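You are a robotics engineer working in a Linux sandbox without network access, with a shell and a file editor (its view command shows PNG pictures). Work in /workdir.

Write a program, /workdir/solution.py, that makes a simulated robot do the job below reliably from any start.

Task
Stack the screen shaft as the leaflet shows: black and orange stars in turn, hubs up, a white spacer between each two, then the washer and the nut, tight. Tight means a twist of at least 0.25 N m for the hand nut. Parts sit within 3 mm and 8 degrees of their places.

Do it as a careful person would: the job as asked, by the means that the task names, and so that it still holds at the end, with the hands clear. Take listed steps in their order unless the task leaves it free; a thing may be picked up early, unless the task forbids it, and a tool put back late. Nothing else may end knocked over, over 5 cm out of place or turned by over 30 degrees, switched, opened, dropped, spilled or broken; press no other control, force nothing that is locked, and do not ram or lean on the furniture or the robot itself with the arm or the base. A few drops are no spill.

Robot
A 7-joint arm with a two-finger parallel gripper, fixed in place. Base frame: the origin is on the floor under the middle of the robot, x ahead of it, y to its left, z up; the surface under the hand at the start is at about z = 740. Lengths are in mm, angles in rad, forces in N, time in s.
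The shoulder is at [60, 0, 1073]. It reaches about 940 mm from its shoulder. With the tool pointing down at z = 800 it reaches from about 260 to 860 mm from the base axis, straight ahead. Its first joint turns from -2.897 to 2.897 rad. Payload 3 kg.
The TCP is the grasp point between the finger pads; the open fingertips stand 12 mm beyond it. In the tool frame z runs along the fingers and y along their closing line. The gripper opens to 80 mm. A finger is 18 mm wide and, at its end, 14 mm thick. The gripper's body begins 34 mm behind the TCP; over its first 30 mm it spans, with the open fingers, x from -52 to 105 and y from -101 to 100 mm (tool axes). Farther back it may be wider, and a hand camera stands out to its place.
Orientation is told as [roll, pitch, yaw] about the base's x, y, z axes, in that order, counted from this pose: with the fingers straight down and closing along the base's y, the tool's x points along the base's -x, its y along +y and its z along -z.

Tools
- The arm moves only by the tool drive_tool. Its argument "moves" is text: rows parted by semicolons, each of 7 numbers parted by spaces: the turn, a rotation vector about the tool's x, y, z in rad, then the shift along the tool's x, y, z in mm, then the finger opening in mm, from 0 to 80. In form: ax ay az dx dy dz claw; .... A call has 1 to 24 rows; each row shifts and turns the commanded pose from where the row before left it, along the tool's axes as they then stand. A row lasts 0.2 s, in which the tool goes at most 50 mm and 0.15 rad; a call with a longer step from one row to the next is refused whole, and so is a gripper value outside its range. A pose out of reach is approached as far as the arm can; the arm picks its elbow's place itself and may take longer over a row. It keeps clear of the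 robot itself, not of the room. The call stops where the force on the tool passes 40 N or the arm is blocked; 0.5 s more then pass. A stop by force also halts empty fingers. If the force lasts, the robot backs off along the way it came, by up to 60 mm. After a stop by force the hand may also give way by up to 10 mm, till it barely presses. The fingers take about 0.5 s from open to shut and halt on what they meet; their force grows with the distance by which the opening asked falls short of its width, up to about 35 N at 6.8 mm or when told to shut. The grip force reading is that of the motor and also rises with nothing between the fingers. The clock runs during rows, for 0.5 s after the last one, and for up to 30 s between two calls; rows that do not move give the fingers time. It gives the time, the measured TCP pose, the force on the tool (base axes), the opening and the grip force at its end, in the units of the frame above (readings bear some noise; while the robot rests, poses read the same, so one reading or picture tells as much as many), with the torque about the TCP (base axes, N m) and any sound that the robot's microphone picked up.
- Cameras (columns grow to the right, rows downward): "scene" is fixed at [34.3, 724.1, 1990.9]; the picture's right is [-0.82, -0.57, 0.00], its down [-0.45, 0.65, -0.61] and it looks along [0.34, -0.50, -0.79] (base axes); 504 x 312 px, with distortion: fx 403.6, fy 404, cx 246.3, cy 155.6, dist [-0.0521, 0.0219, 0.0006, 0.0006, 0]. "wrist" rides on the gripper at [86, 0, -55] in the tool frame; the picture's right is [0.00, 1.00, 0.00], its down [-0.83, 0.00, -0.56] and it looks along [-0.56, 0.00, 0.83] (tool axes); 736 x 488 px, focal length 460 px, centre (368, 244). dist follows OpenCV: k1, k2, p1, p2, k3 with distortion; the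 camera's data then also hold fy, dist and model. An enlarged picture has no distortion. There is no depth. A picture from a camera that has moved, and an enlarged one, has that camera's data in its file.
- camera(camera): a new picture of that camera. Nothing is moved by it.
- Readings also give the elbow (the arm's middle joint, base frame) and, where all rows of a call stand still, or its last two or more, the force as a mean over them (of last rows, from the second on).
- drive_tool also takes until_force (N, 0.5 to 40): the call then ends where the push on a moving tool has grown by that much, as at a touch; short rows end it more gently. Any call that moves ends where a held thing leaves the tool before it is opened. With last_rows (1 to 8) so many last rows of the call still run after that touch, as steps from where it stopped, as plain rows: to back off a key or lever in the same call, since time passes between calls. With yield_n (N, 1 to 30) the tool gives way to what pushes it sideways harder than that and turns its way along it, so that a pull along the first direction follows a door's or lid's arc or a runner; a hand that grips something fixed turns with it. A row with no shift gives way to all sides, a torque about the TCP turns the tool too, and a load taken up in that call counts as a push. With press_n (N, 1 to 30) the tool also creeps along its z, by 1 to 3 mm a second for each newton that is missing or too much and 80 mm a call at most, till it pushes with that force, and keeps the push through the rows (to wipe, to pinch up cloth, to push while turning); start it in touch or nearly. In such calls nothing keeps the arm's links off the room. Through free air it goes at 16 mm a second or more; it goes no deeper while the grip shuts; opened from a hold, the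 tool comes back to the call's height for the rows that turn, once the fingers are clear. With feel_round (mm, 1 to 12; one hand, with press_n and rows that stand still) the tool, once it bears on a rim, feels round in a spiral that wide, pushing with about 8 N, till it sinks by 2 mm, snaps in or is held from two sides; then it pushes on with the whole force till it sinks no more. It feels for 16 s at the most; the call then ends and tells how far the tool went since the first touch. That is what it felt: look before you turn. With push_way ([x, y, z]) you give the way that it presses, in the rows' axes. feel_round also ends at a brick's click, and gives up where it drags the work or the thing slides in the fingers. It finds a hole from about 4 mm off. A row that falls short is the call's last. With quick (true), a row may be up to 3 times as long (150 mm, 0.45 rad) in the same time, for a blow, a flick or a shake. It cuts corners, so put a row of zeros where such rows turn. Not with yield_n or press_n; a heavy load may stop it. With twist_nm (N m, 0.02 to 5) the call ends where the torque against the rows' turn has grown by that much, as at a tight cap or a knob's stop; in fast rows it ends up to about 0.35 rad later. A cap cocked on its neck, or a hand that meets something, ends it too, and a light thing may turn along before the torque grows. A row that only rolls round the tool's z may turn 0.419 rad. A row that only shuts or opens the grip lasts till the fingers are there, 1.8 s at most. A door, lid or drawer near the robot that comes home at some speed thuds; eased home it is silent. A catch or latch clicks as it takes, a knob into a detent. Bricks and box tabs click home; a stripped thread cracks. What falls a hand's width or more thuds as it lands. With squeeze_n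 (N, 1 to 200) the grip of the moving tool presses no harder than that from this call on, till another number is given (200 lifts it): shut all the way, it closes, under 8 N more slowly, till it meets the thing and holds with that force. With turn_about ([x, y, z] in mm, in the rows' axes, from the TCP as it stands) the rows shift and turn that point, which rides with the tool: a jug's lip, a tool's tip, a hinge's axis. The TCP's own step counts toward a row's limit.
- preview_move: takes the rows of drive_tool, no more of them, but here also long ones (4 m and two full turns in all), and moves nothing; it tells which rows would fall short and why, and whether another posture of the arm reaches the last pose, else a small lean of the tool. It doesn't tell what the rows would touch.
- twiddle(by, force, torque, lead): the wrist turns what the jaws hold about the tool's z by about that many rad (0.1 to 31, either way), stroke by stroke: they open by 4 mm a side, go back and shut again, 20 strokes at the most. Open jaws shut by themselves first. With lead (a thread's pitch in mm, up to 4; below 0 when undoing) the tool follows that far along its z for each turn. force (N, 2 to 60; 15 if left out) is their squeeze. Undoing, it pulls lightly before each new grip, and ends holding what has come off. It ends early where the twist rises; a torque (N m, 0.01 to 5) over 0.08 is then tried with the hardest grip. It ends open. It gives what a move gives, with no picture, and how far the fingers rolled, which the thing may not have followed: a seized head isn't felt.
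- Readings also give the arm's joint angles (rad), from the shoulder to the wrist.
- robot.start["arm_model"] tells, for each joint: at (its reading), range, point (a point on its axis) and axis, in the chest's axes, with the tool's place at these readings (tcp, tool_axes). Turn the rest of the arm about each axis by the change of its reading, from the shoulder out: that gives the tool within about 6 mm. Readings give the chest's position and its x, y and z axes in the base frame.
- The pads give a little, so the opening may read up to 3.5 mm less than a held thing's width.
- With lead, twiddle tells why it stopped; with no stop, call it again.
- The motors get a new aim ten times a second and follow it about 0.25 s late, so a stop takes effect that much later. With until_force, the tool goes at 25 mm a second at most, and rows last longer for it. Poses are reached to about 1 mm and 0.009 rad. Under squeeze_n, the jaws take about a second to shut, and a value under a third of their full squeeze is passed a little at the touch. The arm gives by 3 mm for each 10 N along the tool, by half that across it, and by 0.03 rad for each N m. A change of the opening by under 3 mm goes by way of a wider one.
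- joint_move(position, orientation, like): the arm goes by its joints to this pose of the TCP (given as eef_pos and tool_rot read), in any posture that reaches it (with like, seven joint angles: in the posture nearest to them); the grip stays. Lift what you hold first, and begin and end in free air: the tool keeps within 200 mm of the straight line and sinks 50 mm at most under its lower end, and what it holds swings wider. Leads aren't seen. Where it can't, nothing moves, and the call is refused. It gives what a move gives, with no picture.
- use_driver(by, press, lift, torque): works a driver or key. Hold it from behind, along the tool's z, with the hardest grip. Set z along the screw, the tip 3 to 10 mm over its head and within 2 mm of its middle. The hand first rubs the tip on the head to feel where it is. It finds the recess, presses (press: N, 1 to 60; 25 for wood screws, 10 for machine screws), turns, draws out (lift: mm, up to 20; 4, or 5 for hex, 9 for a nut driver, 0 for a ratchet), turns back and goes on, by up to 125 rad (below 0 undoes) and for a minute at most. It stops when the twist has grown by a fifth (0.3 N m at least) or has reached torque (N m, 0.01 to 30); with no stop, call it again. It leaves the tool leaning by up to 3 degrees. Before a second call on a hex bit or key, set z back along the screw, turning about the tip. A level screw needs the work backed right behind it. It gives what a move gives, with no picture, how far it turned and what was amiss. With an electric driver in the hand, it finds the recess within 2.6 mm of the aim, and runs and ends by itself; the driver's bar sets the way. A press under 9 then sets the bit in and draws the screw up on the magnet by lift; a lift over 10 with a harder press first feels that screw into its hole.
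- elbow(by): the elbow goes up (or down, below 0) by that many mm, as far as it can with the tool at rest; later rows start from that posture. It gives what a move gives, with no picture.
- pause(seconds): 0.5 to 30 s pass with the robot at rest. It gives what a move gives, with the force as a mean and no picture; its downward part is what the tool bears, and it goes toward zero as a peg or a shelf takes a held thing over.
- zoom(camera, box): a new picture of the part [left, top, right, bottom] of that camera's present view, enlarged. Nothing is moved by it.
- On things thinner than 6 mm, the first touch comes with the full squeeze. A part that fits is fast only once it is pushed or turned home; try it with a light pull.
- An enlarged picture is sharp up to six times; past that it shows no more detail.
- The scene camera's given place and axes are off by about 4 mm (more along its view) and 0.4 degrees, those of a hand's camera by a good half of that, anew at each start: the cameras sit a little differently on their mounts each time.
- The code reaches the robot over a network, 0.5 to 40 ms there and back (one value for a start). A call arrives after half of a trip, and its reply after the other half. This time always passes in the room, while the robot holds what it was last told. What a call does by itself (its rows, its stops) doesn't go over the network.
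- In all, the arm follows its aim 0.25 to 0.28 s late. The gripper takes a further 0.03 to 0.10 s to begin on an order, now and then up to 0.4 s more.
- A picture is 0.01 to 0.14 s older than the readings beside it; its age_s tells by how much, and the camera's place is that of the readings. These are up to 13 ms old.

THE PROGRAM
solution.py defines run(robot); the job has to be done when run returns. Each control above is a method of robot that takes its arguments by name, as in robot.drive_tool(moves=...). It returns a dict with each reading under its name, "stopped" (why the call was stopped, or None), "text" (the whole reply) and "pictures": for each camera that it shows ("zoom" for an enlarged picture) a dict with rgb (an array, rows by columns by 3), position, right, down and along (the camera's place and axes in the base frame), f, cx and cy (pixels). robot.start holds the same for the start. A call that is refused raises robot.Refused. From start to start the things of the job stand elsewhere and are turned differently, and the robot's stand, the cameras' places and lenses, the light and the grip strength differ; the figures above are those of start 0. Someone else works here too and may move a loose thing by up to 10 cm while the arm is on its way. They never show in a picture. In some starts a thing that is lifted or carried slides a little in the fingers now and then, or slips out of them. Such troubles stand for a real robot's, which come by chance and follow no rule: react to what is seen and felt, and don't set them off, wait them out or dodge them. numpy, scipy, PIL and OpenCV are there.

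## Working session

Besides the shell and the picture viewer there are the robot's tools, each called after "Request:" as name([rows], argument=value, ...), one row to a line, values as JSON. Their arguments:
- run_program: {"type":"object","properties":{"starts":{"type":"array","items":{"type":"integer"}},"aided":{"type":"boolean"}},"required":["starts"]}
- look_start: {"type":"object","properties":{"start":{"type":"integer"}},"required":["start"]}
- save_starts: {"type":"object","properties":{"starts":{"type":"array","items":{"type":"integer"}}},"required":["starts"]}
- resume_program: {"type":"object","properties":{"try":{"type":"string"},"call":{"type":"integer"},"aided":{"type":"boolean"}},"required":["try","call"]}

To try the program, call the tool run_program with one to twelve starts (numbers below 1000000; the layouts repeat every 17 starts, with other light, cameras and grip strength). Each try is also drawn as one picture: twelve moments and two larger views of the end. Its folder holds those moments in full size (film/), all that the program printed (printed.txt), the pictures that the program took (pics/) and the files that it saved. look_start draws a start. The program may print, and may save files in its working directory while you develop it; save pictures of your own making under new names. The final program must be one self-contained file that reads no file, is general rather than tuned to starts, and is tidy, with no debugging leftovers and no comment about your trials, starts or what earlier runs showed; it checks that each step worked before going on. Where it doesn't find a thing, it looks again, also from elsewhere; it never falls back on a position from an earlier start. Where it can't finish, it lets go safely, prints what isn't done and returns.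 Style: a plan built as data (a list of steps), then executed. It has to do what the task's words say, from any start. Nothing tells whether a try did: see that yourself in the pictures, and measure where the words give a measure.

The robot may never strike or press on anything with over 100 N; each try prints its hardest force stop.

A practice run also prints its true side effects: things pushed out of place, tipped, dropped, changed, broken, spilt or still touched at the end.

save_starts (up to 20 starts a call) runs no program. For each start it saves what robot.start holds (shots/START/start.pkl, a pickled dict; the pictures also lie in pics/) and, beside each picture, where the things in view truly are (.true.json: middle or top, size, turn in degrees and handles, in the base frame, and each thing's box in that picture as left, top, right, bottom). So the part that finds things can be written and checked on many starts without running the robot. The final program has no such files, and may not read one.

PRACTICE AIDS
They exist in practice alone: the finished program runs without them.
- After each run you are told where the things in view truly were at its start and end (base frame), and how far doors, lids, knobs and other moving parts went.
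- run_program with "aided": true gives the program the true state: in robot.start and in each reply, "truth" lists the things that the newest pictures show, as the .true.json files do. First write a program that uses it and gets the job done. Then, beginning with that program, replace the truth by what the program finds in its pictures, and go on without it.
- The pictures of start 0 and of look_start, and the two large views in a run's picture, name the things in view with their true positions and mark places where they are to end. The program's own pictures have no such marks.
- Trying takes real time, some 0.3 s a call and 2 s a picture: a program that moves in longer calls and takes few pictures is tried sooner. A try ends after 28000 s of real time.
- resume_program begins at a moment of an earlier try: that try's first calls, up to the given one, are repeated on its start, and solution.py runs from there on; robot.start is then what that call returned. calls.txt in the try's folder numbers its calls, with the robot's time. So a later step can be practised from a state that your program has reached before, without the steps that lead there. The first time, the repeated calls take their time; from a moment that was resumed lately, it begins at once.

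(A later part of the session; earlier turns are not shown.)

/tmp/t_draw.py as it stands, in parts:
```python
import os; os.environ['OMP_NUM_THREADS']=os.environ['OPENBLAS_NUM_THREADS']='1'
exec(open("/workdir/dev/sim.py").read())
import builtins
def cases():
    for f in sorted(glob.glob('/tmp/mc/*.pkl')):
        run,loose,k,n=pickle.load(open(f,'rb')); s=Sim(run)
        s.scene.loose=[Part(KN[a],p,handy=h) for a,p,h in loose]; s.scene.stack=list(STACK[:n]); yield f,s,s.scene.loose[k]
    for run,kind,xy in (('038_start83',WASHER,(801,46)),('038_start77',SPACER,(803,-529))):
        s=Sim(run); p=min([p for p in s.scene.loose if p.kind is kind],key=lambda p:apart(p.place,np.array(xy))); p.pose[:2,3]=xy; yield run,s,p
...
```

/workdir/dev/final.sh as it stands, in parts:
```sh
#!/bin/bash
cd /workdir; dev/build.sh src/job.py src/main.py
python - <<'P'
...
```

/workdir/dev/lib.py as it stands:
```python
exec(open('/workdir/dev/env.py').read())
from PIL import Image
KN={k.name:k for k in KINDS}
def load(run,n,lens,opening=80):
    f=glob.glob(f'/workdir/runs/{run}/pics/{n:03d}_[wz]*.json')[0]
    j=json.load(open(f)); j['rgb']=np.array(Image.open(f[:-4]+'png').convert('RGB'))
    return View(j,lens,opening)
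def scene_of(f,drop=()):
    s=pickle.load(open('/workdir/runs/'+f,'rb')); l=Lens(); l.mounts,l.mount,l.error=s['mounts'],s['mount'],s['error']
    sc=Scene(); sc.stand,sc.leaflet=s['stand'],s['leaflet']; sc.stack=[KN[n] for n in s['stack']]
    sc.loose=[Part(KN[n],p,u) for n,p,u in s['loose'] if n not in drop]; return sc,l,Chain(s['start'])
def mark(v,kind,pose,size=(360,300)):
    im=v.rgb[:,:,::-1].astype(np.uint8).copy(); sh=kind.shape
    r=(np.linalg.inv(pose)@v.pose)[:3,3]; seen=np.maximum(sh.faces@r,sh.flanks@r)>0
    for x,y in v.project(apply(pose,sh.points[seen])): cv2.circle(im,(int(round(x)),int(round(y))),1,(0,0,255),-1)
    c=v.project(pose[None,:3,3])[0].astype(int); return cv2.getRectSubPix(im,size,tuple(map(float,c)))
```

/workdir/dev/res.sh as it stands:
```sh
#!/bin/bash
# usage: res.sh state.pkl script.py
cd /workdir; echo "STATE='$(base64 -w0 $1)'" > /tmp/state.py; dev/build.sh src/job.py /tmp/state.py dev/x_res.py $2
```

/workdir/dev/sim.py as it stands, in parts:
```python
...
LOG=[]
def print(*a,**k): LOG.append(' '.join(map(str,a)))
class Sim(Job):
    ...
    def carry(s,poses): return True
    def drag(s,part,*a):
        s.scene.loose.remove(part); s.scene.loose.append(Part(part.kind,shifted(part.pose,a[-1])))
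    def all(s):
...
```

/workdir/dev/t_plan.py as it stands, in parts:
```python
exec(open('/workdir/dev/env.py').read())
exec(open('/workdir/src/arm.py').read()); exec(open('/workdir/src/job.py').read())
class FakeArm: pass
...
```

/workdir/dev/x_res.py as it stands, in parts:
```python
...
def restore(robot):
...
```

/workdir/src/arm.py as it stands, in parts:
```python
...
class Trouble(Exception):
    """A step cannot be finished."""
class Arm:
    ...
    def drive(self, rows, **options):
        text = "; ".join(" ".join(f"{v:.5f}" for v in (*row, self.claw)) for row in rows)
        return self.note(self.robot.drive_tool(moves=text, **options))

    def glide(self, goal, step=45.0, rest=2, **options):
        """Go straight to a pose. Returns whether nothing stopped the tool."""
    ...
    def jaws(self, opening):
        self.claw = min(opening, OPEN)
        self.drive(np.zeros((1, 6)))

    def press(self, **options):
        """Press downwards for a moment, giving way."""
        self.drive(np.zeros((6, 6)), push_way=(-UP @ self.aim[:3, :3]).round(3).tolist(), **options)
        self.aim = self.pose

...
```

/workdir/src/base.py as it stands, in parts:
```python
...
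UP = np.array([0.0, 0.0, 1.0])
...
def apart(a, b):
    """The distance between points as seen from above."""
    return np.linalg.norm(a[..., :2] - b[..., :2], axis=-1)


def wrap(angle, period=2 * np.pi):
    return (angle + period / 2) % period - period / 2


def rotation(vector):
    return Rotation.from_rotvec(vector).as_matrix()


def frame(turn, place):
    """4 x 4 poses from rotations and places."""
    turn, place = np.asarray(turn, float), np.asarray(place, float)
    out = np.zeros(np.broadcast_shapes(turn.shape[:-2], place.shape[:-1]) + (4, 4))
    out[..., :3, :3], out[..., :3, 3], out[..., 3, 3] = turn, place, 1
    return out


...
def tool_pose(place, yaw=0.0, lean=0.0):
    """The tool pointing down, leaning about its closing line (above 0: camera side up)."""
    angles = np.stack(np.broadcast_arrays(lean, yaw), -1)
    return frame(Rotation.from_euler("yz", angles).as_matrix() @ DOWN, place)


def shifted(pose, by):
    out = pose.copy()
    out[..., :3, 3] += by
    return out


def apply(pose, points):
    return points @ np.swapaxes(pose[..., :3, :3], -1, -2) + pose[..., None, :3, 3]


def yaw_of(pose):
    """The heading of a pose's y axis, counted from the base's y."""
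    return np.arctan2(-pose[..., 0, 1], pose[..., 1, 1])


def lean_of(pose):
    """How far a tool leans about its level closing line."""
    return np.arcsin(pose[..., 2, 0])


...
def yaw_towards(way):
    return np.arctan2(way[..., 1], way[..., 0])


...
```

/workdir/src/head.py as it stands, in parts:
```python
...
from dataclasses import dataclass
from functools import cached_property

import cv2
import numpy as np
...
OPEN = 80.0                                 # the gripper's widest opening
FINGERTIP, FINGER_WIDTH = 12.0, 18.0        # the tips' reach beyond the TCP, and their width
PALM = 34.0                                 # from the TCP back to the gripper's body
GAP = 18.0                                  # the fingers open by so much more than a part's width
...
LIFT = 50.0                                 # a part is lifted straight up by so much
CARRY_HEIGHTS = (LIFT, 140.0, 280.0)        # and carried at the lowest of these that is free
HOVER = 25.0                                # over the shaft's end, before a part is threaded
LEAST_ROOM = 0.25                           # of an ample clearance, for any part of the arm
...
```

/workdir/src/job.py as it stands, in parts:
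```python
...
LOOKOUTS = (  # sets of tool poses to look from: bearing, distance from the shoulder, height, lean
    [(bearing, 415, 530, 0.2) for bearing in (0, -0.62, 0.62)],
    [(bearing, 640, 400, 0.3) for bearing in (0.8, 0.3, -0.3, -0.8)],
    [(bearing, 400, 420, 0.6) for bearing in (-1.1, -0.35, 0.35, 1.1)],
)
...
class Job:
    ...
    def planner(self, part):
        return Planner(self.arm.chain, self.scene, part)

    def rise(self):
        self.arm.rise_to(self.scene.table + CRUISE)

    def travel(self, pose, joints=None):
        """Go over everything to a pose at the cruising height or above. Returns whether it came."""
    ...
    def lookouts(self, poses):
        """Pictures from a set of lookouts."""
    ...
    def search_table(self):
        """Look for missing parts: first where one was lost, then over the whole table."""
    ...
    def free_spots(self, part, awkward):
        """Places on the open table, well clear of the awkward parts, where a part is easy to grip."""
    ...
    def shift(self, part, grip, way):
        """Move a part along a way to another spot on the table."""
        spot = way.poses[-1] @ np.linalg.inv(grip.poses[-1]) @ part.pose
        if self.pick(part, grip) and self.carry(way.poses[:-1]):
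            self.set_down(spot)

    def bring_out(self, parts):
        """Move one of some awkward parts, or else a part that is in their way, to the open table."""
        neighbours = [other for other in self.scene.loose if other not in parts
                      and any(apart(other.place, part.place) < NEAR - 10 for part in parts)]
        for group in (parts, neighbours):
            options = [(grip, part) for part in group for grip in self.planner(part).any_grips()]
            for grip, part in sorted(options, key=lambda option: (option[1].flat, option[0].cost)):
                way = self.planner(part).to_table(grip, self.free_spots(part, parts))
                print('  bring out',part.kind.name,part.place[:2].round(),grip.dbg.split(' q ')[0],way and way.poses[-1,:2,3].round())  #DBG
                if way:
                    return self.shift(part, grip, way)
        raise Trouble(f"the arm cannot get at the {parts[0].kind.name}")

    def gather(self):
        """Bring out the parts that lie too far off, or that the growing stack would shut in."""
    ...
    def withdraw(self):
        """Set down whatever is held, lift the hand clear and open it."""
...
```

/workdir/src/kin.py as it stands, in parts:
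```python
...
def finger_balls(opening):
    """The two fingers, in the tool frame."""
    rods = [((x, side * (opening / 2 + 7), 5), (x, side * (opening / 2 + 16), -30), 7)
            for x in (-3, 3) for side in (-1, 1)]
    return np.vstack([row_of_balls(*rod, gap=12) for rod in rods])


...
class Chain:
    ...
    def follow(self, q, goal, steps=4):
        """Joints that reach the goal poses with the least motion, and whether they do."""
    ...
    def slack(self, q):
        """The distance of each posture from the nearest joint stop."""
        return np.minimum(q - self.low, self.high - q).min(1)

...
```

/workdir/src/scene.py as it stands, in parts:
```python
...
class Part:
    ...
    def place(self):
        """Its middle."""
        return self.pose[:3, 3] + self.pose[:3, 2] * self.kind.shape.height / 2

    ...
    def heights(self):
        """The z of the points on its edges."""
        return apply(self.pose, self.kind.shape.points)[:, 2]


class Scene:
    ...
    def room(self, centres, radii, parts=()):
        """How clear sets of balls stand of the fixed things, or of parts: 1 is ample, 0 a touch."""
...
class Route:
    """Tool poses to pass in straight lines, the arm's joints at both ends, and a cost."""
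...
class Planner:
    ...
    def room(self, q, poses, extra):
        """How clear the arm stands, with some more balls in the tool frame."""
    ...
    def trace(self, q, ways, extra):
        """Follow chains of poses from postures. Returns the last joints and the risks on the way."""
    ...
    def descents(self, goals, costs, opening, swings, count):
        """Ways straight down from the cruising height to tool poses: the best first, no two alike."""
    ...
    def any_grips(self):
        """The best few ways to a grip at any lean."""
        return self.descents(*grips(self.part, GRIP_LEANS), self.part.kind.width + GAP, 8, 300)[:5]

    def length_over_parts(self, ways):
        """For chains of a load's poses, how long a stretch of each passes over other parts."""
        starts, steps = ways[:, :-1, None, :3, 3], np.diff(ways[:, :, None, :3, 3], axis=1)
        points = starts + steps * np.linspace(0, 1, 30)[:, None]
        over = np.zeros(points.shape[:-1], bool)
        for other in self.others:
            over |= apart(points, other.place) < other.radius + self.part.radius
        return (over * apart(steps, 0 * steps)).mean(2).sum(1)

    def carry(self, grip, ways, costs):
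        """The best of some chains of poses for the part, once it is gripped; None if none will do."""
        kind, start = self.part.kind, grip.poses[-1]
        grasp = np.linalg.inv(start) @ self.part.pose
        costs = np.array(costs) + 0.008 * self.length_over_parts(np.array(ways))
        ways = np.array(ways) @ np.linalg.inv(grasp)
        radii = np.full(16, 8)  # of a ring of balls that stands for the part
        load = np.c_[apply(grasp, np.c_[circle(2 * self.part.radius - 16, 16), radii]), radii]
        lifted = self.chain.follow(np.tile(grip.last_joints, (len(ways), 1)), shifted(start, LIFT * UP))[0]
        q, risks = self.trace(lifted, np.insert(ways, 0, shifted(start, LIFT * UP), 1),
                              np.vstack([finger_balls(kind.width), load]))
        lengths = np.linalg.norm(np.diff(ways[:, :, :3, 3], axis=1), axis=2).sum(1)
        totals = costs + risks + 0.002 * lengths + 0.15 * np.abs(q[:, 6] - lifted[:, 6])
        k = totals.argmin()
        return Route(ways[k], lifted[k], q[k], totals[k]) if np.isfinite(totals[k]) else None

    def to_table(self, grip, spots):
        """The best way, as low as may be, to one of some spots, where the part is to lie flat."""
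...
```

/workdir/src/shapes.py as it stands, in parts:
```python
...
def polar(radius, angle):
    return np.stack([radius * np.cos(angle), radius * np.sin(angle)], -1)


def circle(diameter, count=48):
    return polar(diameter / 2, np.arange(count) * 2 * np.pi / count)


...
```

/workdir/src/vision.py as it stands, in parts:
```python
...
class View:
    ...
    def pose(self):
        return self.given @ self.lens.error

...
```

```bash
cd /workdir; python - <<'E'
import re
def sub(f,a,b):
    s=open(f).read(); assert s.count(a)==1,(f,a,s.count(a)); open(f,'w').write(s.replace(a,b))
sub('src/scene.py','''        radii = np.full(16, 8)  # of a ring of balls that stands for the part
        load = np.c_[apply(grasp, np.c_[circle(2 * self.part.radius - 16, 16), radii]), radii]
        lifted = self.chain.follow(np.tile(grip.last_joints, (len(ways), 1)), shifted(start, LIFT * UP))[0]
        q, risks = self.trace(lifted, np.insert(ways, 0, shifted(start, LIFT * UP), 1),
                              np.vstack([finger_balls(kind.width), load]))
''','''        lifted = self.chain.follow(np.tile(grip.last_joints, (len(ways), 1)), shifted(start, LIFT * UP))[0]
        q, risks = self.trace(lifted, np.insert(ways, 0, shifted(start, LIFT * UP), 1),
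                              self.laden(start, kind.width))
''')
sub('src/scene.py','''    def length_over_parts(self, ways):
''','''    def laden(self, tool, opening):
        """Balls in the tool frame for the fingers, and for the part as they take it up at a pose."""
        radii, grasp = np.full(16, 8), np.linalg.inv(tool) @ self.part.pose
        ring = apply(grasp, np.c_[circle(2 * self.part.radius - 16, 16), radii])
        return np.vstack([finger_balls(opening), np.c_[ring, radii]])

    def draw(self):
        """A way to set the shut fingertips on the part and draw it to where it can be gripped; or None."""
        for route in self.descents(*touches(self.part), 0, 8, 300)[:4]:
            (top, touch), ways, after = route.poses, [], copy(self)
            for pull in np.c_[circle(2 * DRAW, 8), np.zeros(8)]:
                poses = np.array([top, touch, shifted(touch, pull)])
                q, risks = self.trace(route.last_joints[None], poses[None, 1:], self.laden(touch, 0))
                after.part = Part(self.part.kind, shifted(self.part.pose, pull))
                for grip in after.any_grips() if np.isfinite(risks[0]) else ():
                    ways.append(Route(poses, route.first_joints, q[0], risks[0] + grip.cost))
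                    ways[-1].dbg=route.dbg  #DBG
            if ways:
                return min(ways, key=lambda way: way.cost)
        return None

    def length_over_parts(self, ways):
''')
open('src/scene.py','a').write('''

def touches(part):
    """Tool poses that set the shut fingertips' lowest point on a flat part, and a cost for each."""
    yaw, lean, roll, short = np.array(list(product(
        np.arange(36) * np.pi / 18, np.arange(-0.3, 0.91, 0.15).round(2), (0, -0.3, 0.3), (0, 15)))).T
    places = np.c_[part.place[:2] + short[:, None] * polar(1, yaw), np.full(len(yaw), part.heights.max())]
    turns = tool_pose(places, yaw, lean)[:, :3, :3] @ rotation(np.outer(roll, (1, 0, 0)))
    lowest = -np.sign(turns[:, 2].round(3)) * (FINGER_WIDTH / 2, FINGER_THICKNESS, FINGERTIP)
    costs = np.abs(lean) + 2 * np.abs(roll) + 0.03 * short
    return frame(turns, places - np.einsum("nab,nb->na", turns, lowest)), costs
''')
sub('src/head.py','''FINGERTIP, FINGER_WIDTH = 12.0, 18.0        # the tips' reach beyond the TCP, and their width
''','''FINGERTIP = 12.0                            # the tips' reach beyond the TCP
FINGER_WIDTH, FINGER_THICKNESS = 18.0, 14.0
''')
sub('src/head.py','''HOVER = 25.0 ''','''DRAW = 70.0                                 # a part that cannot be gripped is drawn so far
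HOVER = 25.0 ''')
sub('src/head.py','''from functools import cached_property
''','''from functools import cached_property
from itertools import product
''')
sub('src/arm.py','''    def press(self, **options):
        """Press downwards for a moment, giving way."""
        self.drive(np.zeros((6, 6)), push_way=(-UP @ self.aim[:3, :3]).round(3).tolist(), **options)
''','''    def press(self, by=(0, 0, 0), **options):
        """Press downwards for a moment, or along a level shift."""
        axes, count = self.aim[:3, :3], 6 + int(np.linalg.norm(by) / 8)
        rows = np.tile(np.r_[0, 0, 0, by @ axes / count], (count, 1))
        self.drive(rows, push_way=(-UP @ axes).round(3).tolist(), **options)
''')
sub('src/job.py','''    def bring_out(self, parts):
''','''    def draw(self, part, way):
        """Draw a part over the table under the shut fingertips. It then has to be found anew."""
        arm, (top, touch, end) = self.arm, way.poses
        self.scene.loose.remove(part)
        self.lost_at = part.place + (end - touch)[:3, 3]
        if self.travel(top, way.first_joints):
            arm.jaws(0)
            if arm.glide(shifted(touch, 25 * UP)) and not arm.glide(shifted(touch, -5 * UP), until_force=3):
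                print('   touch',(arm.pose-touch)[:3,3].round(1),arm.reply['wrist_force'])  #DBG
                arm.press((end - touch)[:3, 3], press_n=6)
                print('   drawn',(arm.pose-end)[:3,3].round(1),arm.reply['wrist_force'])  #DBG
            self.rise()
            arm.jaws(OPEN)

    def bring_out(self, parts):
''')
sub('src/job.py','''        raise Trouble(f"the arm cannot get at the {parts[0].kind.name}")
''','''        for part in parts:
            way = part.flat and self.planner(part).draw()
            if way:
                print('  draw',part.kind.name,part.place[:2].round(),way.dbg.split(' q ')[0],(way.poses[2]-way.poses[1])[:2,3].round())  #DBG
                return self.draw(part, way)
        raise Trouble(f"the arm cannot get at the {parts[0].kind.name}")
''')
sub('dev/sim.py','''    def drag(s,part,*a):
        s.scene.loose.remove(part); s.scene.loose.append(Part(part.kind,shifted(part.pose,a[-1])))''','''    def draw(s,part,way):
        s.scene.loose.remove(part); s.scene.loose.append(Part(part.kind,shifted(part.pose,(way.poses[2]-way.poses[1])[:3,3])))''')
E
cat > /tmp/t_draw2.py <<'E'
exec(open('/tmp/t_draw.py').read().split("def tips")[0])
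for f,s,p in cases():
    LOG.clear(); t=time.time()
    try: s.gather(); r='ok'
    except Trouble as e: r=str(e)
    builtins.print(f[-22:],p.kind.name,'r%d'%apart(p.place,s.arm.chain.shoulder),r,'%.0fs'%(time.time()-t),[l for l in LOG if 'draw' in l],flush=True)
E
python /tmp/t_draw2.py; cat dev/x_res.py
```

```text
c/037_start41_0_20.pkl spacer r898 ok 7s ['  draw spacer [ 814. -489.] room 2.03 slack 0.15 swing 4 cost 2.74 yaw 3.14 lean 0.90 [-70.   0.]']
c/037_start42_0_15.pkl washer r667 ok 45s ['  draw washer [726. -45.] room 0.84 slack 0.79 swing 0 cost 1.68 yaw 1.05 lean 0.60 [ 0. 70.]']
c/037_start45_0_10.pkl black star r912 ok 8s ['  draw black star [925. 290.] room 2.40 slack 0.32 swing 0 cost 2.15 yaw -2.97 lean 0.90 [-70.   0.]']
c/038_start57_0_15.pkl spacer r897 ok 15s ['  draw spacer [ 843. -439.] room 1.79 slack 0.42 swing 0 cost 1.47 yaw 2.62 lean 0.75 [-70.   0.]']
c/038_start61_0_15.pkl spacer r710 ok 38s ['  draw spacer [770. -20.] room 1.15 slack 0.56 swing 0 cost 0.98 yaw -1.40 lean 0.90 [  0. -70.]']
c/038_start71_0_16.pkl nut r919 the arm cannot get at the nut 9s []
mc/038_start71_0_8.pkl spacer r972 the arm cannot get at the spacer 1s []
mc/038_start77_0_7.pkl spacer r931 the arm cannot get at the spacer 1s []
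mc/038_start83_0_2.pkl nut r902 ok 10s ['  draw nut [923. 267.] room 1.65 slack 0.37 swing 0 cost 1.68 yaw 3.14 lean 0.75 [-70.   0.]']
038_start83 washer r742 ok 47s ['  draw washer [801.  46.] room 0.91 slack 0.54 swing 2 cost 4.60 yaw 1.01 lean 0.45 [ 0. 70.]']
038_start77 spacer r912 ok 24s ['  draw spacer [ 803. -529.] room 5.29 slack 0.30 swing 0 cost 2.38 yaw 2.44 lean 0.90 [-70.   0.]']
import pickle,base64,time
np.set_printoptions(suppress=True)
def restore(robot):
    s=pickle.loads(base64.b64decode(STATE))
    robot.start.update(s['start']); robot.start['pictures']={'wrist':{'rgb':np.zeros((488,736,3))}}
    job=Job(robot); sc=job.scene; KN={k.name:k for k in KINDS}
    sc.stand,sc.leaflet=s['stand'],s['leaflet']
    sc.loose=[Part(KN[n],p,u) for n,p,u in s['loose']]; sc.stack=[KN[n] for n in s['stack']]
    l=job.arm.lens; l.mounts,l.mount,l.error=s['mounts'],s['mount'],s['error']
    job.arm.claw=0 if robot.start['grip_force']>20 else s['claw']
    return job
def save(job,name):
    sc=job.scene
    pickle.dump(dict(stand=sc.stand,leaflet=sc.leaflet,loose=[(p.kind.name,p.pose,p.support) for p in sc.loose],stack=[k.name for k in sc.stack],
      mounts=job.arm.lens.mounts,mount=job.arm.lens.mount,error=job.arm.lens.error,aim=job.arm.aim,claw=job.arm.claw,time=job.arm.reply['time'],
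      start={k:job.arm.robot.start[k] for k in ('arm_model','chest position','chest axes')}),open(name+'.pkl','wb'))
```

```bash
cd /workdir; cat > /tmp/p.py <<'E'
exec(open("/workdir/dev/lib.py").read())
sc,l,ch=scene_of('026_start8/state01.pkl')
print(sc.stand[:3,3],sc.leaflet[:3,3],yaw_of(sc.leaflet))
for p in sc.loose: print(p.kind.name,p.place.round(),apart(p.place,ch.shoulder).round())
E
python /tmp/p.py; sed -n 40,48p runs/026_start8/calls.txt | cut -c1-150
```

```text
[639.56 -50.44 739.99] [841.73  -0.3  740.  ] -0.019700024283094492
black star [519. 130. 752.] 477.0
black star [754. 160. 752.] 712.0
black star [ 540. -426.  752.] 641.0
orange star [ 538. -219.  752.] 526.0
orange star [575. 328. 752.] 610.0
spacer [ 686. -199.  748.] 657.0
spacer [ 756. -475.  748.] 842.0
spacer [ 662. -285.  748.] 666.0
spacer [ 757. -272.  748.] 748.0
washer [425. 376. 745.] 524.0
nut [492. 445. 750.] 620.0
40 83.5 s drive_tool
41 84.7 s drive_tool
42 84.7 s camera
43 85.8 s drive_tool
44 87.0 s drive_tool
45 88.0 s drive_tool
46 92.2 s drive_tool
47 95.5 s joint_move
48 97.4 s drive_tool
```

```bash
cd /workdir; cat > dev/x_draw.py <<'E'
VERBOSE=False
def shove(job,part,target,yaw,lean):
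    arm=job.arm; pl=job.planner(part); P,c=touches(part)
    ok=(np.abs(wrap(yaw_of(P)-yaw))<0.2)&(np.abs(P[:,2,1])<0.01)&(np.abs(lean_of(P)-lean)<0.05)
    r=pl.descents(P[ok],c[ok],0,3,60)[0]; top,touch=r.poses; print('shove',part.kind.name,r.dbg)
    assert job.travel(top,r.first_joints); arm.jaws(0); arm.glide(shifted(touch,25*UP)); print(arm.glide(shifted(touch,-5*UP),until_force=3),(arm.pose-touch)[:3,3].round(1))
    d=np.r_[np.array(target)-part.place[:2],0]; n=int(np.linalg.norm(d)/100)+1
    for i in range(n):
        arm.press(d/n,press_n=6); print('  at',(arm.pose-touch)[:3,3].round(1),arm.reply['wrist_force'],arm.reply['stopped'])
    job.rise(); arm.jaws(OPEN); job.scene.loose.remove(part); job.lost_at=part.place+d
def run(robot):
    job=restore(robot); arm=job.arm; sc=job.scene; sh=arm.chain.shoulder
    job.overview=job.lookouts(LOOKOUTS[0])
    for p in sc.loose: p.handy=True
    for xy,r in (((756,-475),908),((492,445),903)):
        part=min(sc.loose,key=lambda p:apart(p.place,np.array(xy))); b=yaw_towards(part.place-sh)
        shove(job,part,sh[:2]+polar(r,b),b+np.pi,0.75)
        try: job.gather()
        except Trouble as e: print('TROUBLE',e); break
    job.withdraw()
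E
dev/res.sh runs/026_start8/state01.pkl dev/x_draw.py
```

```text
(no output)
```

Request:
resume_program(try="026_start8", call=45)

```text
start 8: the program crashed; ended at 156 s after 40 calls; force stops 0; side effects: none; picture: runs/039_start8/film.png
truly, at the start (base frame, mm): screen star middle [519.0, 130.0, 752.0], turned -105.0 degrees; star spacer middle [686.0, -198.0, 748.0], turned -100.0 degrees; screen star middle [539.0, -218.0, 752.0], turned -86.0 degrees; star spacer middle [758.0, -272.0, 748.0], turned -119.0 degrees; screen star middle [540.0, -425.0, 752.0], turned -137.0 degrees; star spacer middle [663.0, -284.0, 748.0], turned -61.0 degrees; screen star middle [575.0, 328.0, 752.0], turned -105.0 degrees; star spacer middle [756.0, -474.0, 748.0], turned -84.0 degrees; screen star middle [755.0, 160.0, 752.0], turned -178.0 degrees; end washer middle [767.0, 15.0, 745.0], turned -110.0 degrees; hand nut middle [803.0, 314.0, 750.0], turned -69.0 degrees
truly, at the end (base frame, mm): screen star middle [519.0, 130.0, 752.0], turned -105.0 degrees; star spacer middle [686.0, -198.0, 748.0], turned -100.0 degrees; screen star middle [539.0, -218.0, 752.0], turned -86.0 degrees; star spacer middle [758.0, -272.0, 748.0], turned -119.0 degrees; screen star middle [540.0, -425.0, 752.0], turned -137.0 degrees; star spacer middle [663.0, -284.0, 748.0], turned -61.0 degrees; screen star middle [575.0, 328.0, 752.0], turned -105.0 degrees; star spacer middle [375.0, -534.0, 748.0], turned -111.0 degrees; screen star middle [755.0, 160.0, 752.0], turned -178.0 degrees; end washer middle [423.0, 376.0, 745.0], turned -67.0 degrees; hand nut middle [494.0, 444.0, 750.0], turned -45.0 degrees
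shove spacer room 5.80 slack 0.55 swing 0 cost 0.85 yaw 2.44 lean 0.75 q [-0.52  1.22 -0.13  1.22 -0.14 -0.04 -2.82]
False [ 1.   0.4 -2.1]
   t 112.5 [796.8, -501.7, 767.7] err [0.0, 0.0, 0.0, 0.0, 0.0, 0.0] F [-1.7, 1.3, 7.1] T [0.01, 0.04, 0.0] w 0.1 None ['out of reach, approached as far as the arm can: row 11 (row 11: the arm is stretched; short by 1.0 mm and 0.0 rad)']
  at [ 42.4 -27.7  -3.2] [-1.7, 1.3, 7.1] None
   identify spacer [ 798. -502.  748.] flat 0.99 0.66
  bring out spacer [ 799. -503.] room 6.03 slack 0.34 swing 0 cost 2.72 yaw 2.53 lean 0.80 None
  bring out spacer [ 799. -503.] room 5.42 slack 0.34 swing 0 cost 2.73 yaw 2.36 lean 0.80 None
  bring out spacer [ 799. -503.] room 5.42 slack 0.33 swing 1 cost 2.96 yaw 2.18 lean 0.80 [ 373. -527.]
   pick spacer dz -0.2 False 144.6 42.3 [0.0, 0.2, 0.2]
   held spacer [-3.  -0.3 -0.2] [-0.8 -4.7  2.4] 0.94 42.3
Traceback (most recent call last):
  File "solution.py", line 1751, in run
    shove(job,part,sh[:2]+polar(r,b),b+np.pi,0.75)
    ~~~~~^^^^^^^^^^^^^^^^^^^^^^^^^^^^^^^^^^^^^^^^^
  File "solution.py", line 1739, in shove
    r=pl.descents(P[ok],c[ok],0,3,60)[0]; top,touch=r.poses; print('shove',part.kind.name,r.dbg)
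      ~~~~~~~~~~~~~~~~~~~~~~~~~~~~~~~^^^
IndexError: list index out of range
```

```bash
cd /workdir; cat > dev/x_draw.py <<'E'
VERBOSE=False
def shove(job,part,target,yaw,lean,short=0):
    arm=job.arm; pl=job.planner(part); P,c=touches(part)
    sh=np.tile((0,15),len(c)//2)
    c=3*np.abs(wrap(yaw_of(P)-yaw))+9*np.abs(P[:,2,1])+5*np.abs(lean_of(P)-lean)+0.3*np.abs(sh-short)
    ok=np.argsort(c)[:200]
    r=pl.descents(P[ok],c[ok],0,3,100)[0]; top,touch=r.poses; print('shove',part.kind.name,r.dbg.split(' q ')[0])
    assert job.travel(top,r.first_joints); arm.jaws(0); arm.glide(shifted(touch,25*UP)); arm.glide(shifted(touch,-5*UP),until_force=3)
    d=np.r_[np.array(target)-part.place[:2],0]; n=int(np.linalg.norm(d)/100)+1
    for i in range(n): arm.press(d/n,press_n=6)
    d=(arm.pose-touch)[:3,3]; print('  moved',d.round(1))
    job.rise(); arm.jaws(OPEN); job.scene.loose.remove(part); job.lost_at=part.place+d
    job.search_table(); p=job.scene.loose[-1]; print('  now',p.place.round(),apart(p.place,arm.chain.shoulder).round()); return p
def run(robot):
    job=restore(robot); arm=job.arm; sc=job.scene; sh=arm.chain.shoulder
    job.overview=job.lookouts(LOOKOUTS[0])
    for p in sc.loose: p.handy=True
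    near=lambda *xy:min(sc.loose,key=lambda p:apart(p.place,np.array(xy)))
    def g():
        try: job.gather()
        except Trouble as e: print('TROUBLE',e)
    part=near(756,-475); b=yaw_towards(part.place-sh)
    shove(job,part,sh[:2]+polar(912,b),b+np.pi,0.9,15); g()
    part=near(492,445); b=0.6
    part=shove(job,part,(640,470),0.6,0); part=shove(job,part,sh[:2]+polar(830,b),b,0); shove(job,part,sh[:2]+polar(912,b),b+np.pi,0.9,15); g()
    part=near(757,-272)
    part=shove(job,part,(750,-150),-1.57,0.3); shove(job,part,(735,-55),-1.4,0.75); g()
    job.withdraw()
E
dev/res.sh runs/026_start8/state01.pkl dev/x_draw.py
```

```text
(no output)
```

Request:
resume_program(try="026_start8", call=45)

```text
start 8: the program ran to its end; ended at 678 s after 304 calls; force stops 1, the hardest at 40 N; side effects: none; picture: runs/040_start8/film.png
truly, at the start (base frame, mm): screen star middle [519.0, 130.0, 752.0], turned -105.0 degrees; star spacer middle [686.0, -198.0, 748.0], turned -100.0 degrees; screen star middle [539.0, -218.0, 752.0], turned -86.0 degrees; star spacer middle [758.0, -272.0, 748.0], turned -119.0 degrees; screen star middle [540.0, -425.0, 752.0], turned -137.0 degrees; star spacer middle [663.0, -284.0, 748.0], turned -61.0 degrees; screen star middle [575.0, 328.0, 752.0], turned -105.0 degrees; star spacer middle [756.0, -474.0, 748.0], turned -84.0 degrees; screen star middle [755.0, 160.0, 752.0], turned -178.0 degrees; end washer middle [767.0, 15.0, 745.0], turned -110.0 degrees; hand nut middle [803.0, 314.0, 750.0], turned -69.0 degrees
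truly, at the end (base frame, mm): screen star middle [519.0, 130.0, 752.0], turned -105.0 degrees; star spacer middle [686.0, -198.0, 748.0], turned -100.0 degrees; screen star middle [539.0, -218.0, 752.0], turned -86.0 degrees; star spacer middle [421.0, -119.0, 748.0], turned -137.0 degrees; screen star middle [540.0, -425.0, 752.0], turned -137.0 degrees; star spacer middle [663.0, -284.0, 748.0], turned -61.0 degrees; screen star middle [575.0, 328.0, 752.0], turned -105.0 degrees; star spacer middle [667.0, -380.0, 748.0], turned -88.0 degrees; screen star middle [755.0, 160.0, 752.0], turned -178.0 degrees; end washer middle [423.0, 376.0, 745.0], turned -67.0 degrees; hand nut middle [821.0, 524.0, 750.0], turned -42.0 degrees
2.8 [-0.2, -0.6, -0.8]
shove nut room 8.87 slack 1.09 swing 0 cost 0.28 yaw 0.52 lean 0.00
  moved [147.3  26.5   0.2]
   identify nut [635. 469. 754.] flat 0.97 0.61
  now [636. 469. 750.] 742.0
shove nut room 8.33 slack 0.78 swing 0 cost 0.28 yaw 0.52 lean 0.00
   t 486.2 [711.3, 466.6, 772.2] err [0.0, 0.0, 0.0, 0.0, 0.0, 0.0] F [0.1, 0.1, 4.3] T [0.06, 0.06, 0.03] w 0.1 None ['out of reach, approached as far as the arm can: row 5 (row 5: the arm is stretched; short by 1.0 mm and 0.0 rad)']
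  moved [75.6 -2.   0.2]
   t 488.0 [711.2, 466.4, 967.5] err [0.0, 0.0, 0.0, 0.0, 0.0, 0.0] F [0.6, 0.3, -0.3] T [-0.02, 0.0, 0.02] w 0.1 None ['out of reach, approached as far as the arm can: row 6 (row 6: the arm is stretched; short by 41.0 mm and 0.0 rad)']
   t 489.8 [709.1, 465.5, 986.6] err [0.0, 0.0, 0.0, 0.0, 0.0, 0.0] F [-0.7, 1.1, -0.1] T [0.03, -0.01, 0.0] w 79.9 None ['out of reach, approached as far as the arm can: row 1 (row 1: the arm is stretched; short by 21.0 mm and 0.0 rad)']
   identify nut [702. 470. 752.] flat 0.97 0.60
  now [701. 469. 750.] 795.0
shove nut room 7.23 slack 0.37 swing 0 cost 1.10 yaw -2.62 lean 0.75
   t 521.5 [796.0, 506.2, 772.1] err [0.0, 0.0, 0.0, 0.0, 0.0, 0.0] F [-0.8, -0.9, 6.8] T [0.01, 0.02, 0.01] w 0.0 None ['out of reach, approached as far as the arm can: row 13 (row 13: the arm is stretched; short by 3.0 mm and 0.0 rad)']
  moved [109.1  45.   -2.8]
   identify nut [817. 518. 752.] flat 0.96 0.60
  now [816. 519. 750.] 917.0
  draw nut [816. 519.] room 6.06 slack 0.17 swing 2 cost 3.46 yaw -2.38 lean 0.90 [-49. -49.]
   identify nut [820. 522. 754.] flat 0.96 0.61
TROUBLE the arm cannot get at the nut
shove spacer room 1.90 slack 0.41 swing 0 cost 0.09 yaw -1.57 lean 0.30
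  moved [ -6.9 124.2  -9.1]
   identify spacer [ 750. -202.  746.] flat 0.99 0.70
  now [ 753. -200.  748.] 721.0
shove spacer room 1.43 slack 0.66 swing 0 cost 1.13 yaw -1.75 lean 0.75
  moved [-19.  138.9   0.1]
   t 623.0 [731.2, -60.9, 789.3] err [0.0, 0.0, 0.0, 0.0, 0.0, 0.0] F [-0.3, 0.4, 0.3] T [0.03, -0.01, -0.03] w 0.1 stopped in row 2: the force on the tool passed its limit at 40 N (the readings are from after the stop); the commanded pose is now the measured one []
   identify spacer [745. -83. 760.] flat 0.79 0.63
  now [743. -74. 748.] 687.0
  bring out spacer [743. -74.] room 1.12 slack 0.62 swing 2 cost 3.09 yaw 0.62 lean 0.45 [ 421. -119.]
   pick spacer dz 0.9 False 661.8 42.9 [0.2, 0.4, -1.1]
TROUBLE the arm cannot get at the nut
```

```bash
cd /workdir; cat runs/040_start8/printed.txt | cut -c1-220 | head -40; ls runs/040_start8/pics | tr '\n' ' '; ls runs/040_start8/film
```

```text
shove spacer room 5.55 slack 0.29 swing 0 cost 0.66 yaw 2.62 lean 0.90
   t 114.0 [797.2, -505.2, 770.4] err [0.0, 0.0, 0.0, 0.0, 0.0, 0.0] F [0.3, -1.4, 6.0] T [0.01, -0.05, 0.0] w 0.1 None ['out of reach, approached as far as the arm can: row 14 (row 14: joint 2 at its end (1 is at the sh
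  moved [ 57.9 -39.6  -0.1]
   identify spacer [ 808. -510.  750.] flat 0.99 0.67
  now [ 811. -511.  748.] 908.0
  draw spacer [ 811. -511.] room 6.01 slack 0.34 swing 0 cost 1.98 yaw 2.44 lean 0.75 [-49.  49.]
   touch [ 0.1  0.2 -0. ] [-1.2, 0.6, 1.6]
   drawn [ -0.1  -1.9 -16. ] [1.9, -2.7, 5.0]
   identify spacer [ 808. -513.  750.] flat 0.99 0.65
  draw spacer [ 808. -514.] room 6.13 slack 0.35 swing 0 cost 1.91 yaw 2.44 lean 0.75 [-49.  49.]
   touch [1.5 0.5 0.2] [-0.1, -0.2, 0.4]
   drawn [  2.3  -3.1 -15.9] [0.6, -4.4, 7.0]
   identify spacer [ 806. -513.  750.] flat 0.99 0.66
  draw spacer [ 807. -514.] room 6.15 slack 0.35 swing 0 cost 1.87 yaw 2.44 lean 0.75 [-49.  49.]
   touch [1.  0.3 0.2] [-0.5, -0.2, 0.7]
   drawn [  2.7  -2.7 -16. ] [4.1, -5.1, 8.1]
   identify spacer [ 808. -512.  748.] flat 0.99 0.64
  draw spacer [ 808. -512.] room 6.09 slack 0.36 swing 0 cost 1.83 yaw 2.44 lean 0.75 [-49.  49.]
   touch [-0.7  3.   0.1] [-0.8, -0.6, 1.3]
   drawn [  0.9  -0.3 -16. ] [4.1, -4.8, 5.3]
   identify spacer [ 802. -512.  748.] flat 0.99 0.61
  draw spacer [ 802. -512.] room 6.16 slack 0.39 swing 0 cost 1.63 yaw 2.44 lean 0.75 [-49.  49.]
   touch [-0.7  1.9 -0. ] [0.0, 0.6, 1.2]
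   drawn [  1.6  -1.1 -15.8] [1.2, -3.2, 5.0]
   identify spacer [ 798. -510.  750.] flat 0.99 0.66
  bring out spacer [ 799. -511.] room 6.26 slack 0.30 swing 0 cost 3.11 yaw 2.53 lean 0.80 None
  draw spacer [ 799. -511.] room 6.15 slack 0.41 swing 0 cost 1.51 yaw 2.44 lean 0.75 [-49.  49.]
   touch [-0.2  1.5 -0. ] [-1.2, -0.7, 1.7]
   drawn [  0.6  -0.9 -15.9] [0.9, -2.6, 7.0]
   identify spacer [ 800. -510.  748.] flat 0.99 0.59
  bring out spacer [ 800. -510.] room 6.19 slack 0.30 swing 0 cost 3.11 yaw 2.51 lean 0.80 None
  draw spacer [ 800. -510.] room 6.13 slack 0.41 swing 0 cost 1.51 yaw 2.44 lean 0.75 [-49.  49.]
   touch [-0.1 -1.3 -0.1] [0.3, 0.3, 0.9]
   drawn [  2.1  -4.1 -15.7] [4.1, -4.4, 6.0]
   identify spacer [ 786. -495.  750.] flat 0.99 0.62
  bring out spacer [ 787. -495.] room 6.07 slack 0.37 swing 0 cost 1.94 yaw 2.43 lean 0.60 [ 667. -380.]
   pick spacer dz 0.7 False 427.7 42.8 [-0.2, -0.6, -0.8]
shove nut room 8.87 slack 1.09 swing 0 cost 0.28 yaw 0.52 lean 0.00
  moved [147.3  26.5   0.2]
   identify nut [635. 469. 754.] flat 0.97 0.61
061_wrist.json 061_wrist.png 063_wrist.json 063_wrist.png 065_wrist.json 065_wrist.png 077_wrist.json 077_wrist.png 079_wrist.json 079_wrist.png 080_zoom.json 080_zoom.png 082_wrist.json 082_wrist.png 083_zoom.json 083_zoom.png 086_wrist.json 086_wrist.png 087_zoom.json 087_zoom.png 099_wrist.json 099_wrist.png 101_wrist.json 101_wrist.png 102_zoom.json 102_zoom.png 104_wrist.json 104_wrist.png 105_zoom.json 105_zoom.png 108_wrist.json 108_wrist.png 109_zoom.json 109_zoom.png 120_wrist.json 120_wrist.png 122_wrist.json 122_wrist.png 123_zoom.json 123_zoom.png 126_wrist.json 126_wrist.png 127_zoom.json 127_zoom.png 129_wrist.json 129_wrist.png 130_zoom.json 130_zoom.png 141_wrist.json 141_wrist.png 143_wrist.json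 143_wrist.png 144_zoom.json 144_zoom.png 146_wrist.json 146_wrist.png 147_zoom.json 147_zoom.png 150_wrist.json 150_wrist.png 151_zoom.json 151_zoom.png 162_wrist.json 162_wrist.png 164_wrist.json 164_wrist.png 165_zoom.json 165_zoom.png 167_wrist.json 167_wrist.png 168_zoom.json 168_zoom.png 170_wrist.json 170_wrist.png 171_zoom.json 171_zoom.png 182_wrist.json 182_wrist.png 184_wrist.json 184_wrist.png 185_zoom.json 185_zoom.png 187_wrist.json 187_wrist.png 188_zoom.json 188_zoom.png 190_wrist.json 190_wrist.png 191_zoom.json 191_zoom.png 201_wrist.json 201_wrist.png 204_wrist.json 204_wrist.png 205_zoom.json 205_zoom.png 207_wrist.json 207_wrist.png 208_zoom.json 208_zoom.png 210_wrist.json 210_wrist.png 211_zoom.json 211_zoom.png 221_wrist.json 221_wrist.png 223_wrist.json 223_wrist.png 224_zoom.json 224_zoom.png 227_wrist.json 227_wrist.png 228_zoom.json 228_zoom.png 230_wrist.json 230_wrist.png 231_zoom.json 231_zoom.png 234_wrist.json 234_wrist.png 236_wrist.json 236_wrist.png 244_wrist.json 244_wrist.png 259_wrist.json 259_wrist.png 261_wrist.json 261_wrist.png 262_zoom.json 262_zoom.png 264_wrist.json 264_wrist.png 265_zoom.json 265_zoom.png 267_wrist.json 267_wrist.png 268_zoom.json 268_zoom.png 280_wrist.json 280_wrist.png 282_wrist.json 282_wrist.png 283_zoom.json 283_zoom.png 285_wrist.json 285_wrist.png 286_zoom.json 286_zoom.png 288_wrist.json 288_wrist.png 289_zoom.json 289_zoom.png 300_wrist.json 300_wrist.png 302_wrist.json 302_wrist.png 303_zoom.json 303_zoom.png 305_wrist.json 305_wrist.png 306_zoom.json 306_zoom.png 308_wrist.json 308_wrist.png 309_zoom.json 309_zoom.png 318_wrist.json 318_wrist.png 320_wrist.json 320_wrist.png 321_zoom.json 321_zoom.png 323_wrist.json 323_wrist.png 324_zoom.json 324_zoom.png 326_wrist.json 326_wrist.png 327_zoom.json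 327_zoom.png 338_wrist.json 338_wrist.png 340_wrist.json 340_wrist.png 341_zoom.json 341_zoom.png 343_wrist.json 343_wrist.png 344_zoom.json 344_zoom.png 346_wrist.json 346_wrist.png 347_zoom.json 347_zoom.png 359_wrist.json 359_wrist.png 361_wrist.json 361_wrist.png 363_wrist.json 363_wrist.png 365_wrist.json 365_wrist.png 367_wrist.json 367_wrist.png 368_zoom.json 368_zoom.png 371_wrist.json 371_wrist.png 372_zoom.json 372_zoom.png 374_wrist.json 374_wrist.png 375_zoom.json 375_zoom.png 378_wrist.json 378_wrist.png 380_wrist.json 380_wrist.png 387_wrist.json 387_wrist.png 00_87s.png
01_114s.png
02_142s.png
03_167s.png
04_204s.png
05_246s.png
06_300s.png
07_364s.png
08_433s.png
09_511s.png
10_610s.png
11_678s.png
```

View /workdir/runs/040_start8/film.png

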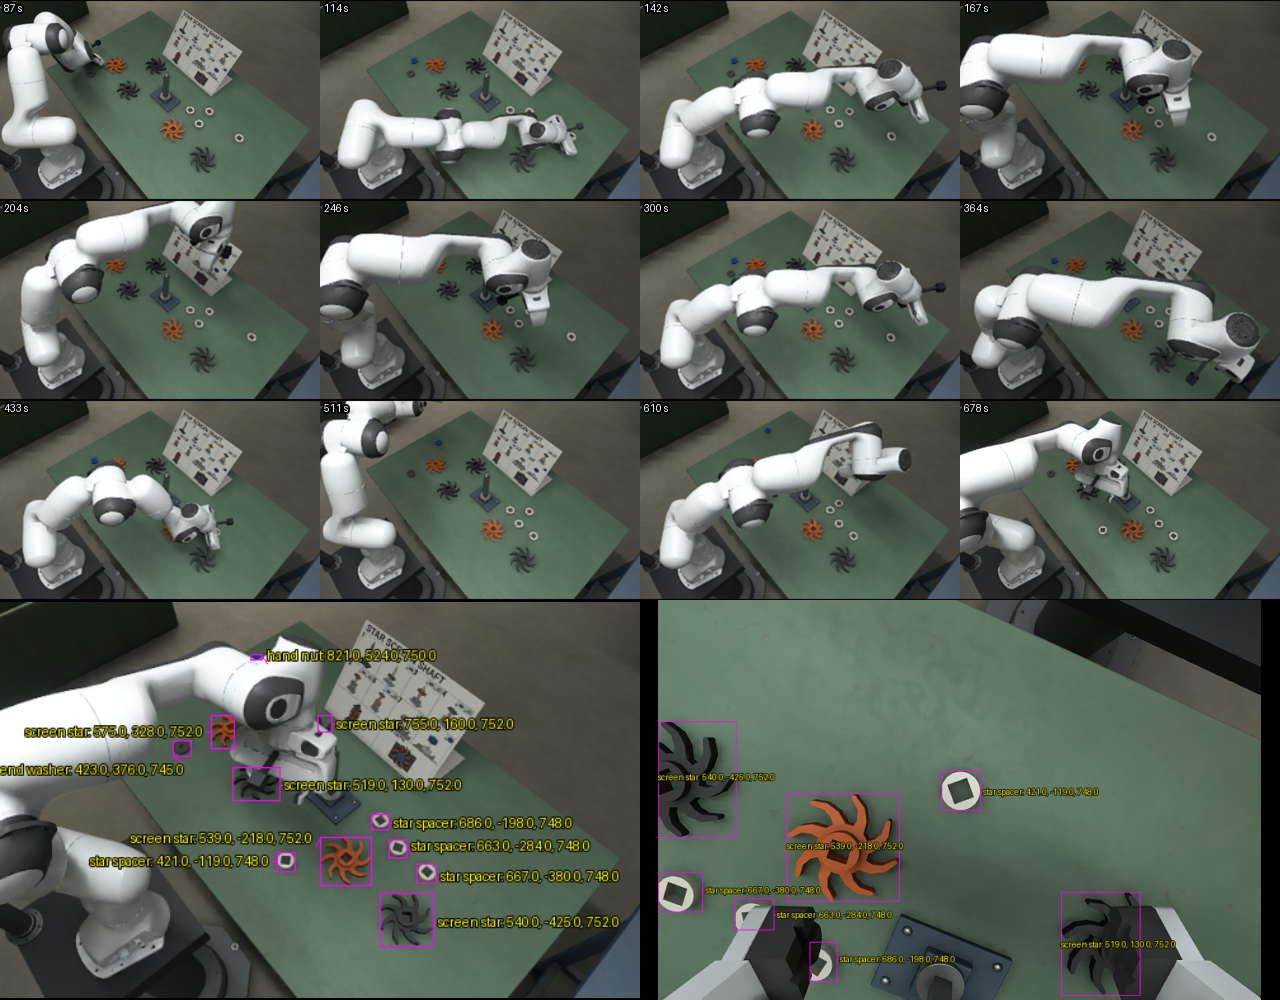

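```bash
cd /workdir
cat > /tmp/t_far.py <<'E'
exec(open('/tmp/t_draw.py').read().split("def tips")[0])
GRIP_LEANS=GRIP_LEANS+((0.8,13),(0.8,18))
for f,s,p in cases():
    r=apart(p.place,s.arm.chain.shoulder)
    if r<880: continue
    pl=s.planner(p); G=pl.any_grips(); builtins.print(f[-22:],p.kind.name,'r%d'%r,len(G))
    sp=s.free_spots(p,[p])
    for g in G:
        w=pl.to_table(g,sp); room,slack=pl.dbg
        builtins.print('    ',g.dbg,'short %.0f'%apart(g.poses[-1,:3,3],p.place),w and w.poses[-1,:2,3].round(),'max room %.2f slack %.2f'%(room.max(),slack.max()))
builtins.print(s.arm.chain.low,s.arm.chain.high)
E
python /tmp/t_far.py
```

```text
c/037_start41_0_20.pkl spacer r898 2
     room 0.83 slack 0.28 swing 3 cost 8.06 yaw 2.80 lean 0.80 q [-0.83  1.56  0.54  0.73 -0.42  0.18 -3.44] short 18 [ 410. -604.] max room 1.65 slack 0.11
     room 0.83 slack 0.20 swing 5 cost 8.64 yaw 2.80 lean 0.80 q [-0.91  1.65  0.78  0.67 -0.83  0.25 -3.28] short 18 [681. 319.] max room 1.65 slack 0.33
c/037_start45_0_10.pkl black star r912 2
     room 2.08 slack 0.31 swing 0 cost 3.60 yaw -2.91 lean 0.80 q [ 0.36  1.63 -0.14  0.47 -0.02  0.25 -2.92] short 18 None max room 2.70 slack -0.27
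     room 1.62 slack 0.06 swing 1 cost 3.90 yaw -2.74 lean 0.80 q [ 0.35  1.61 -0.06  0.49  0.31  0.25 -3.44] short 18 None max room 2.39 slack -0.26
c/038_start57_0_15.pkl spacer r897 5
     room 1.61 slack 0.35 swing 0 cost 2.92 yaw 2.54 lean 0.80 q [-0.48  1.52 -0.09  0.7  -0.15  0.13 -2.85] short 13 None max room 1.94 slack -0.16
     room 1.87 slack 0.35 swing 0 cost 2.95 yaw 2.72 lean 0.80 q [-0.58  1.52  0.16  0.71 -0.04  0.12 -3.31] short 13 None max room 2.08 slack -0.16
     room 1.29 slack 0.34 swing 0 cost 3.12 yaw 2.37 lean 0.80 q [-0.41  1.53 -0.26  0.66 -0.27  0.21 -2.44] short 13 None max room 1.70 slack 0.02
     room 1.54 slack 0.29 swing 2 cost 3.36 yaw 2.54 lean 0.80 q [-0.41  1.63 -0.29  0.52  0.27  0.22 -3.05] short 8 None max room 1.97 slack -0.14
     room 1.29 slack 0.34 swing 2 cost 3.39 yaw 2.37 lean 0.80 q [-0.53  1.54  0.01  0.6  -0.71  0.28 -2.28] short 13 [347. 300.] max room 1.70 slack 0.25
c/038_start71_0_16.pkl nut r919 0
mc/038_start71_0_8.pkl spacer r972 0
mc/038_start77_0_7.pkl spacer r931 0
mc/038_start83_0_2.pkl nut r902 5
     room 1.48 slack 0.33 swing 0 cost 3.69 yaw -3.14 lean 0.80 q [ 0.42  1.55 -0.31  0.63 -0.25  0.25 -2.4 ] short 18 [457. 575.] max room 2.08 slack 0.16
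     room 1.48 slack 0.33 swing 2 cost 3.96 yaw -3.14 lean 0.80 q [ 0.3   1.56 -0.02  0.56 -0.7   0.31 -2.25] short 18 [457. 575.] max room 2.08 slack 0.48
     room 1.48 slack 0.28 swing 2 cost 4.08 yaw -3.14 lean 0.80 q [ 0.51  1.59 -0.52  0.63  0.15  0.24 -2.58] short 18 [457. 575.] max room 2.08 slack 0.16
     room 1.48 slack 0.28 swing 4 cost 4.45 yaw -3.14 lean 0.80 q [ 0.19  1.63  0.39  0.47 -1.17  0.42 -2.19] short 18 [457. 575.] max room 1.73 slack 0.43
     room 0.99 slack 0.32 swing 2 cost 8.88 yaw -2.97 lean 0.80 q [ 0.44  1.55 -0.3   0.68  0.24  0.15 -2.98] short 18 [459. 573.] max room 1.81 slack 0.07
038_start77 spacer r912 0
[-2.86 -1.73 -2.86  0.1  -2.86 -0.58 -3.65] [2.86 1.73 2.86 3.04 2.86 3.12 2.08]
```

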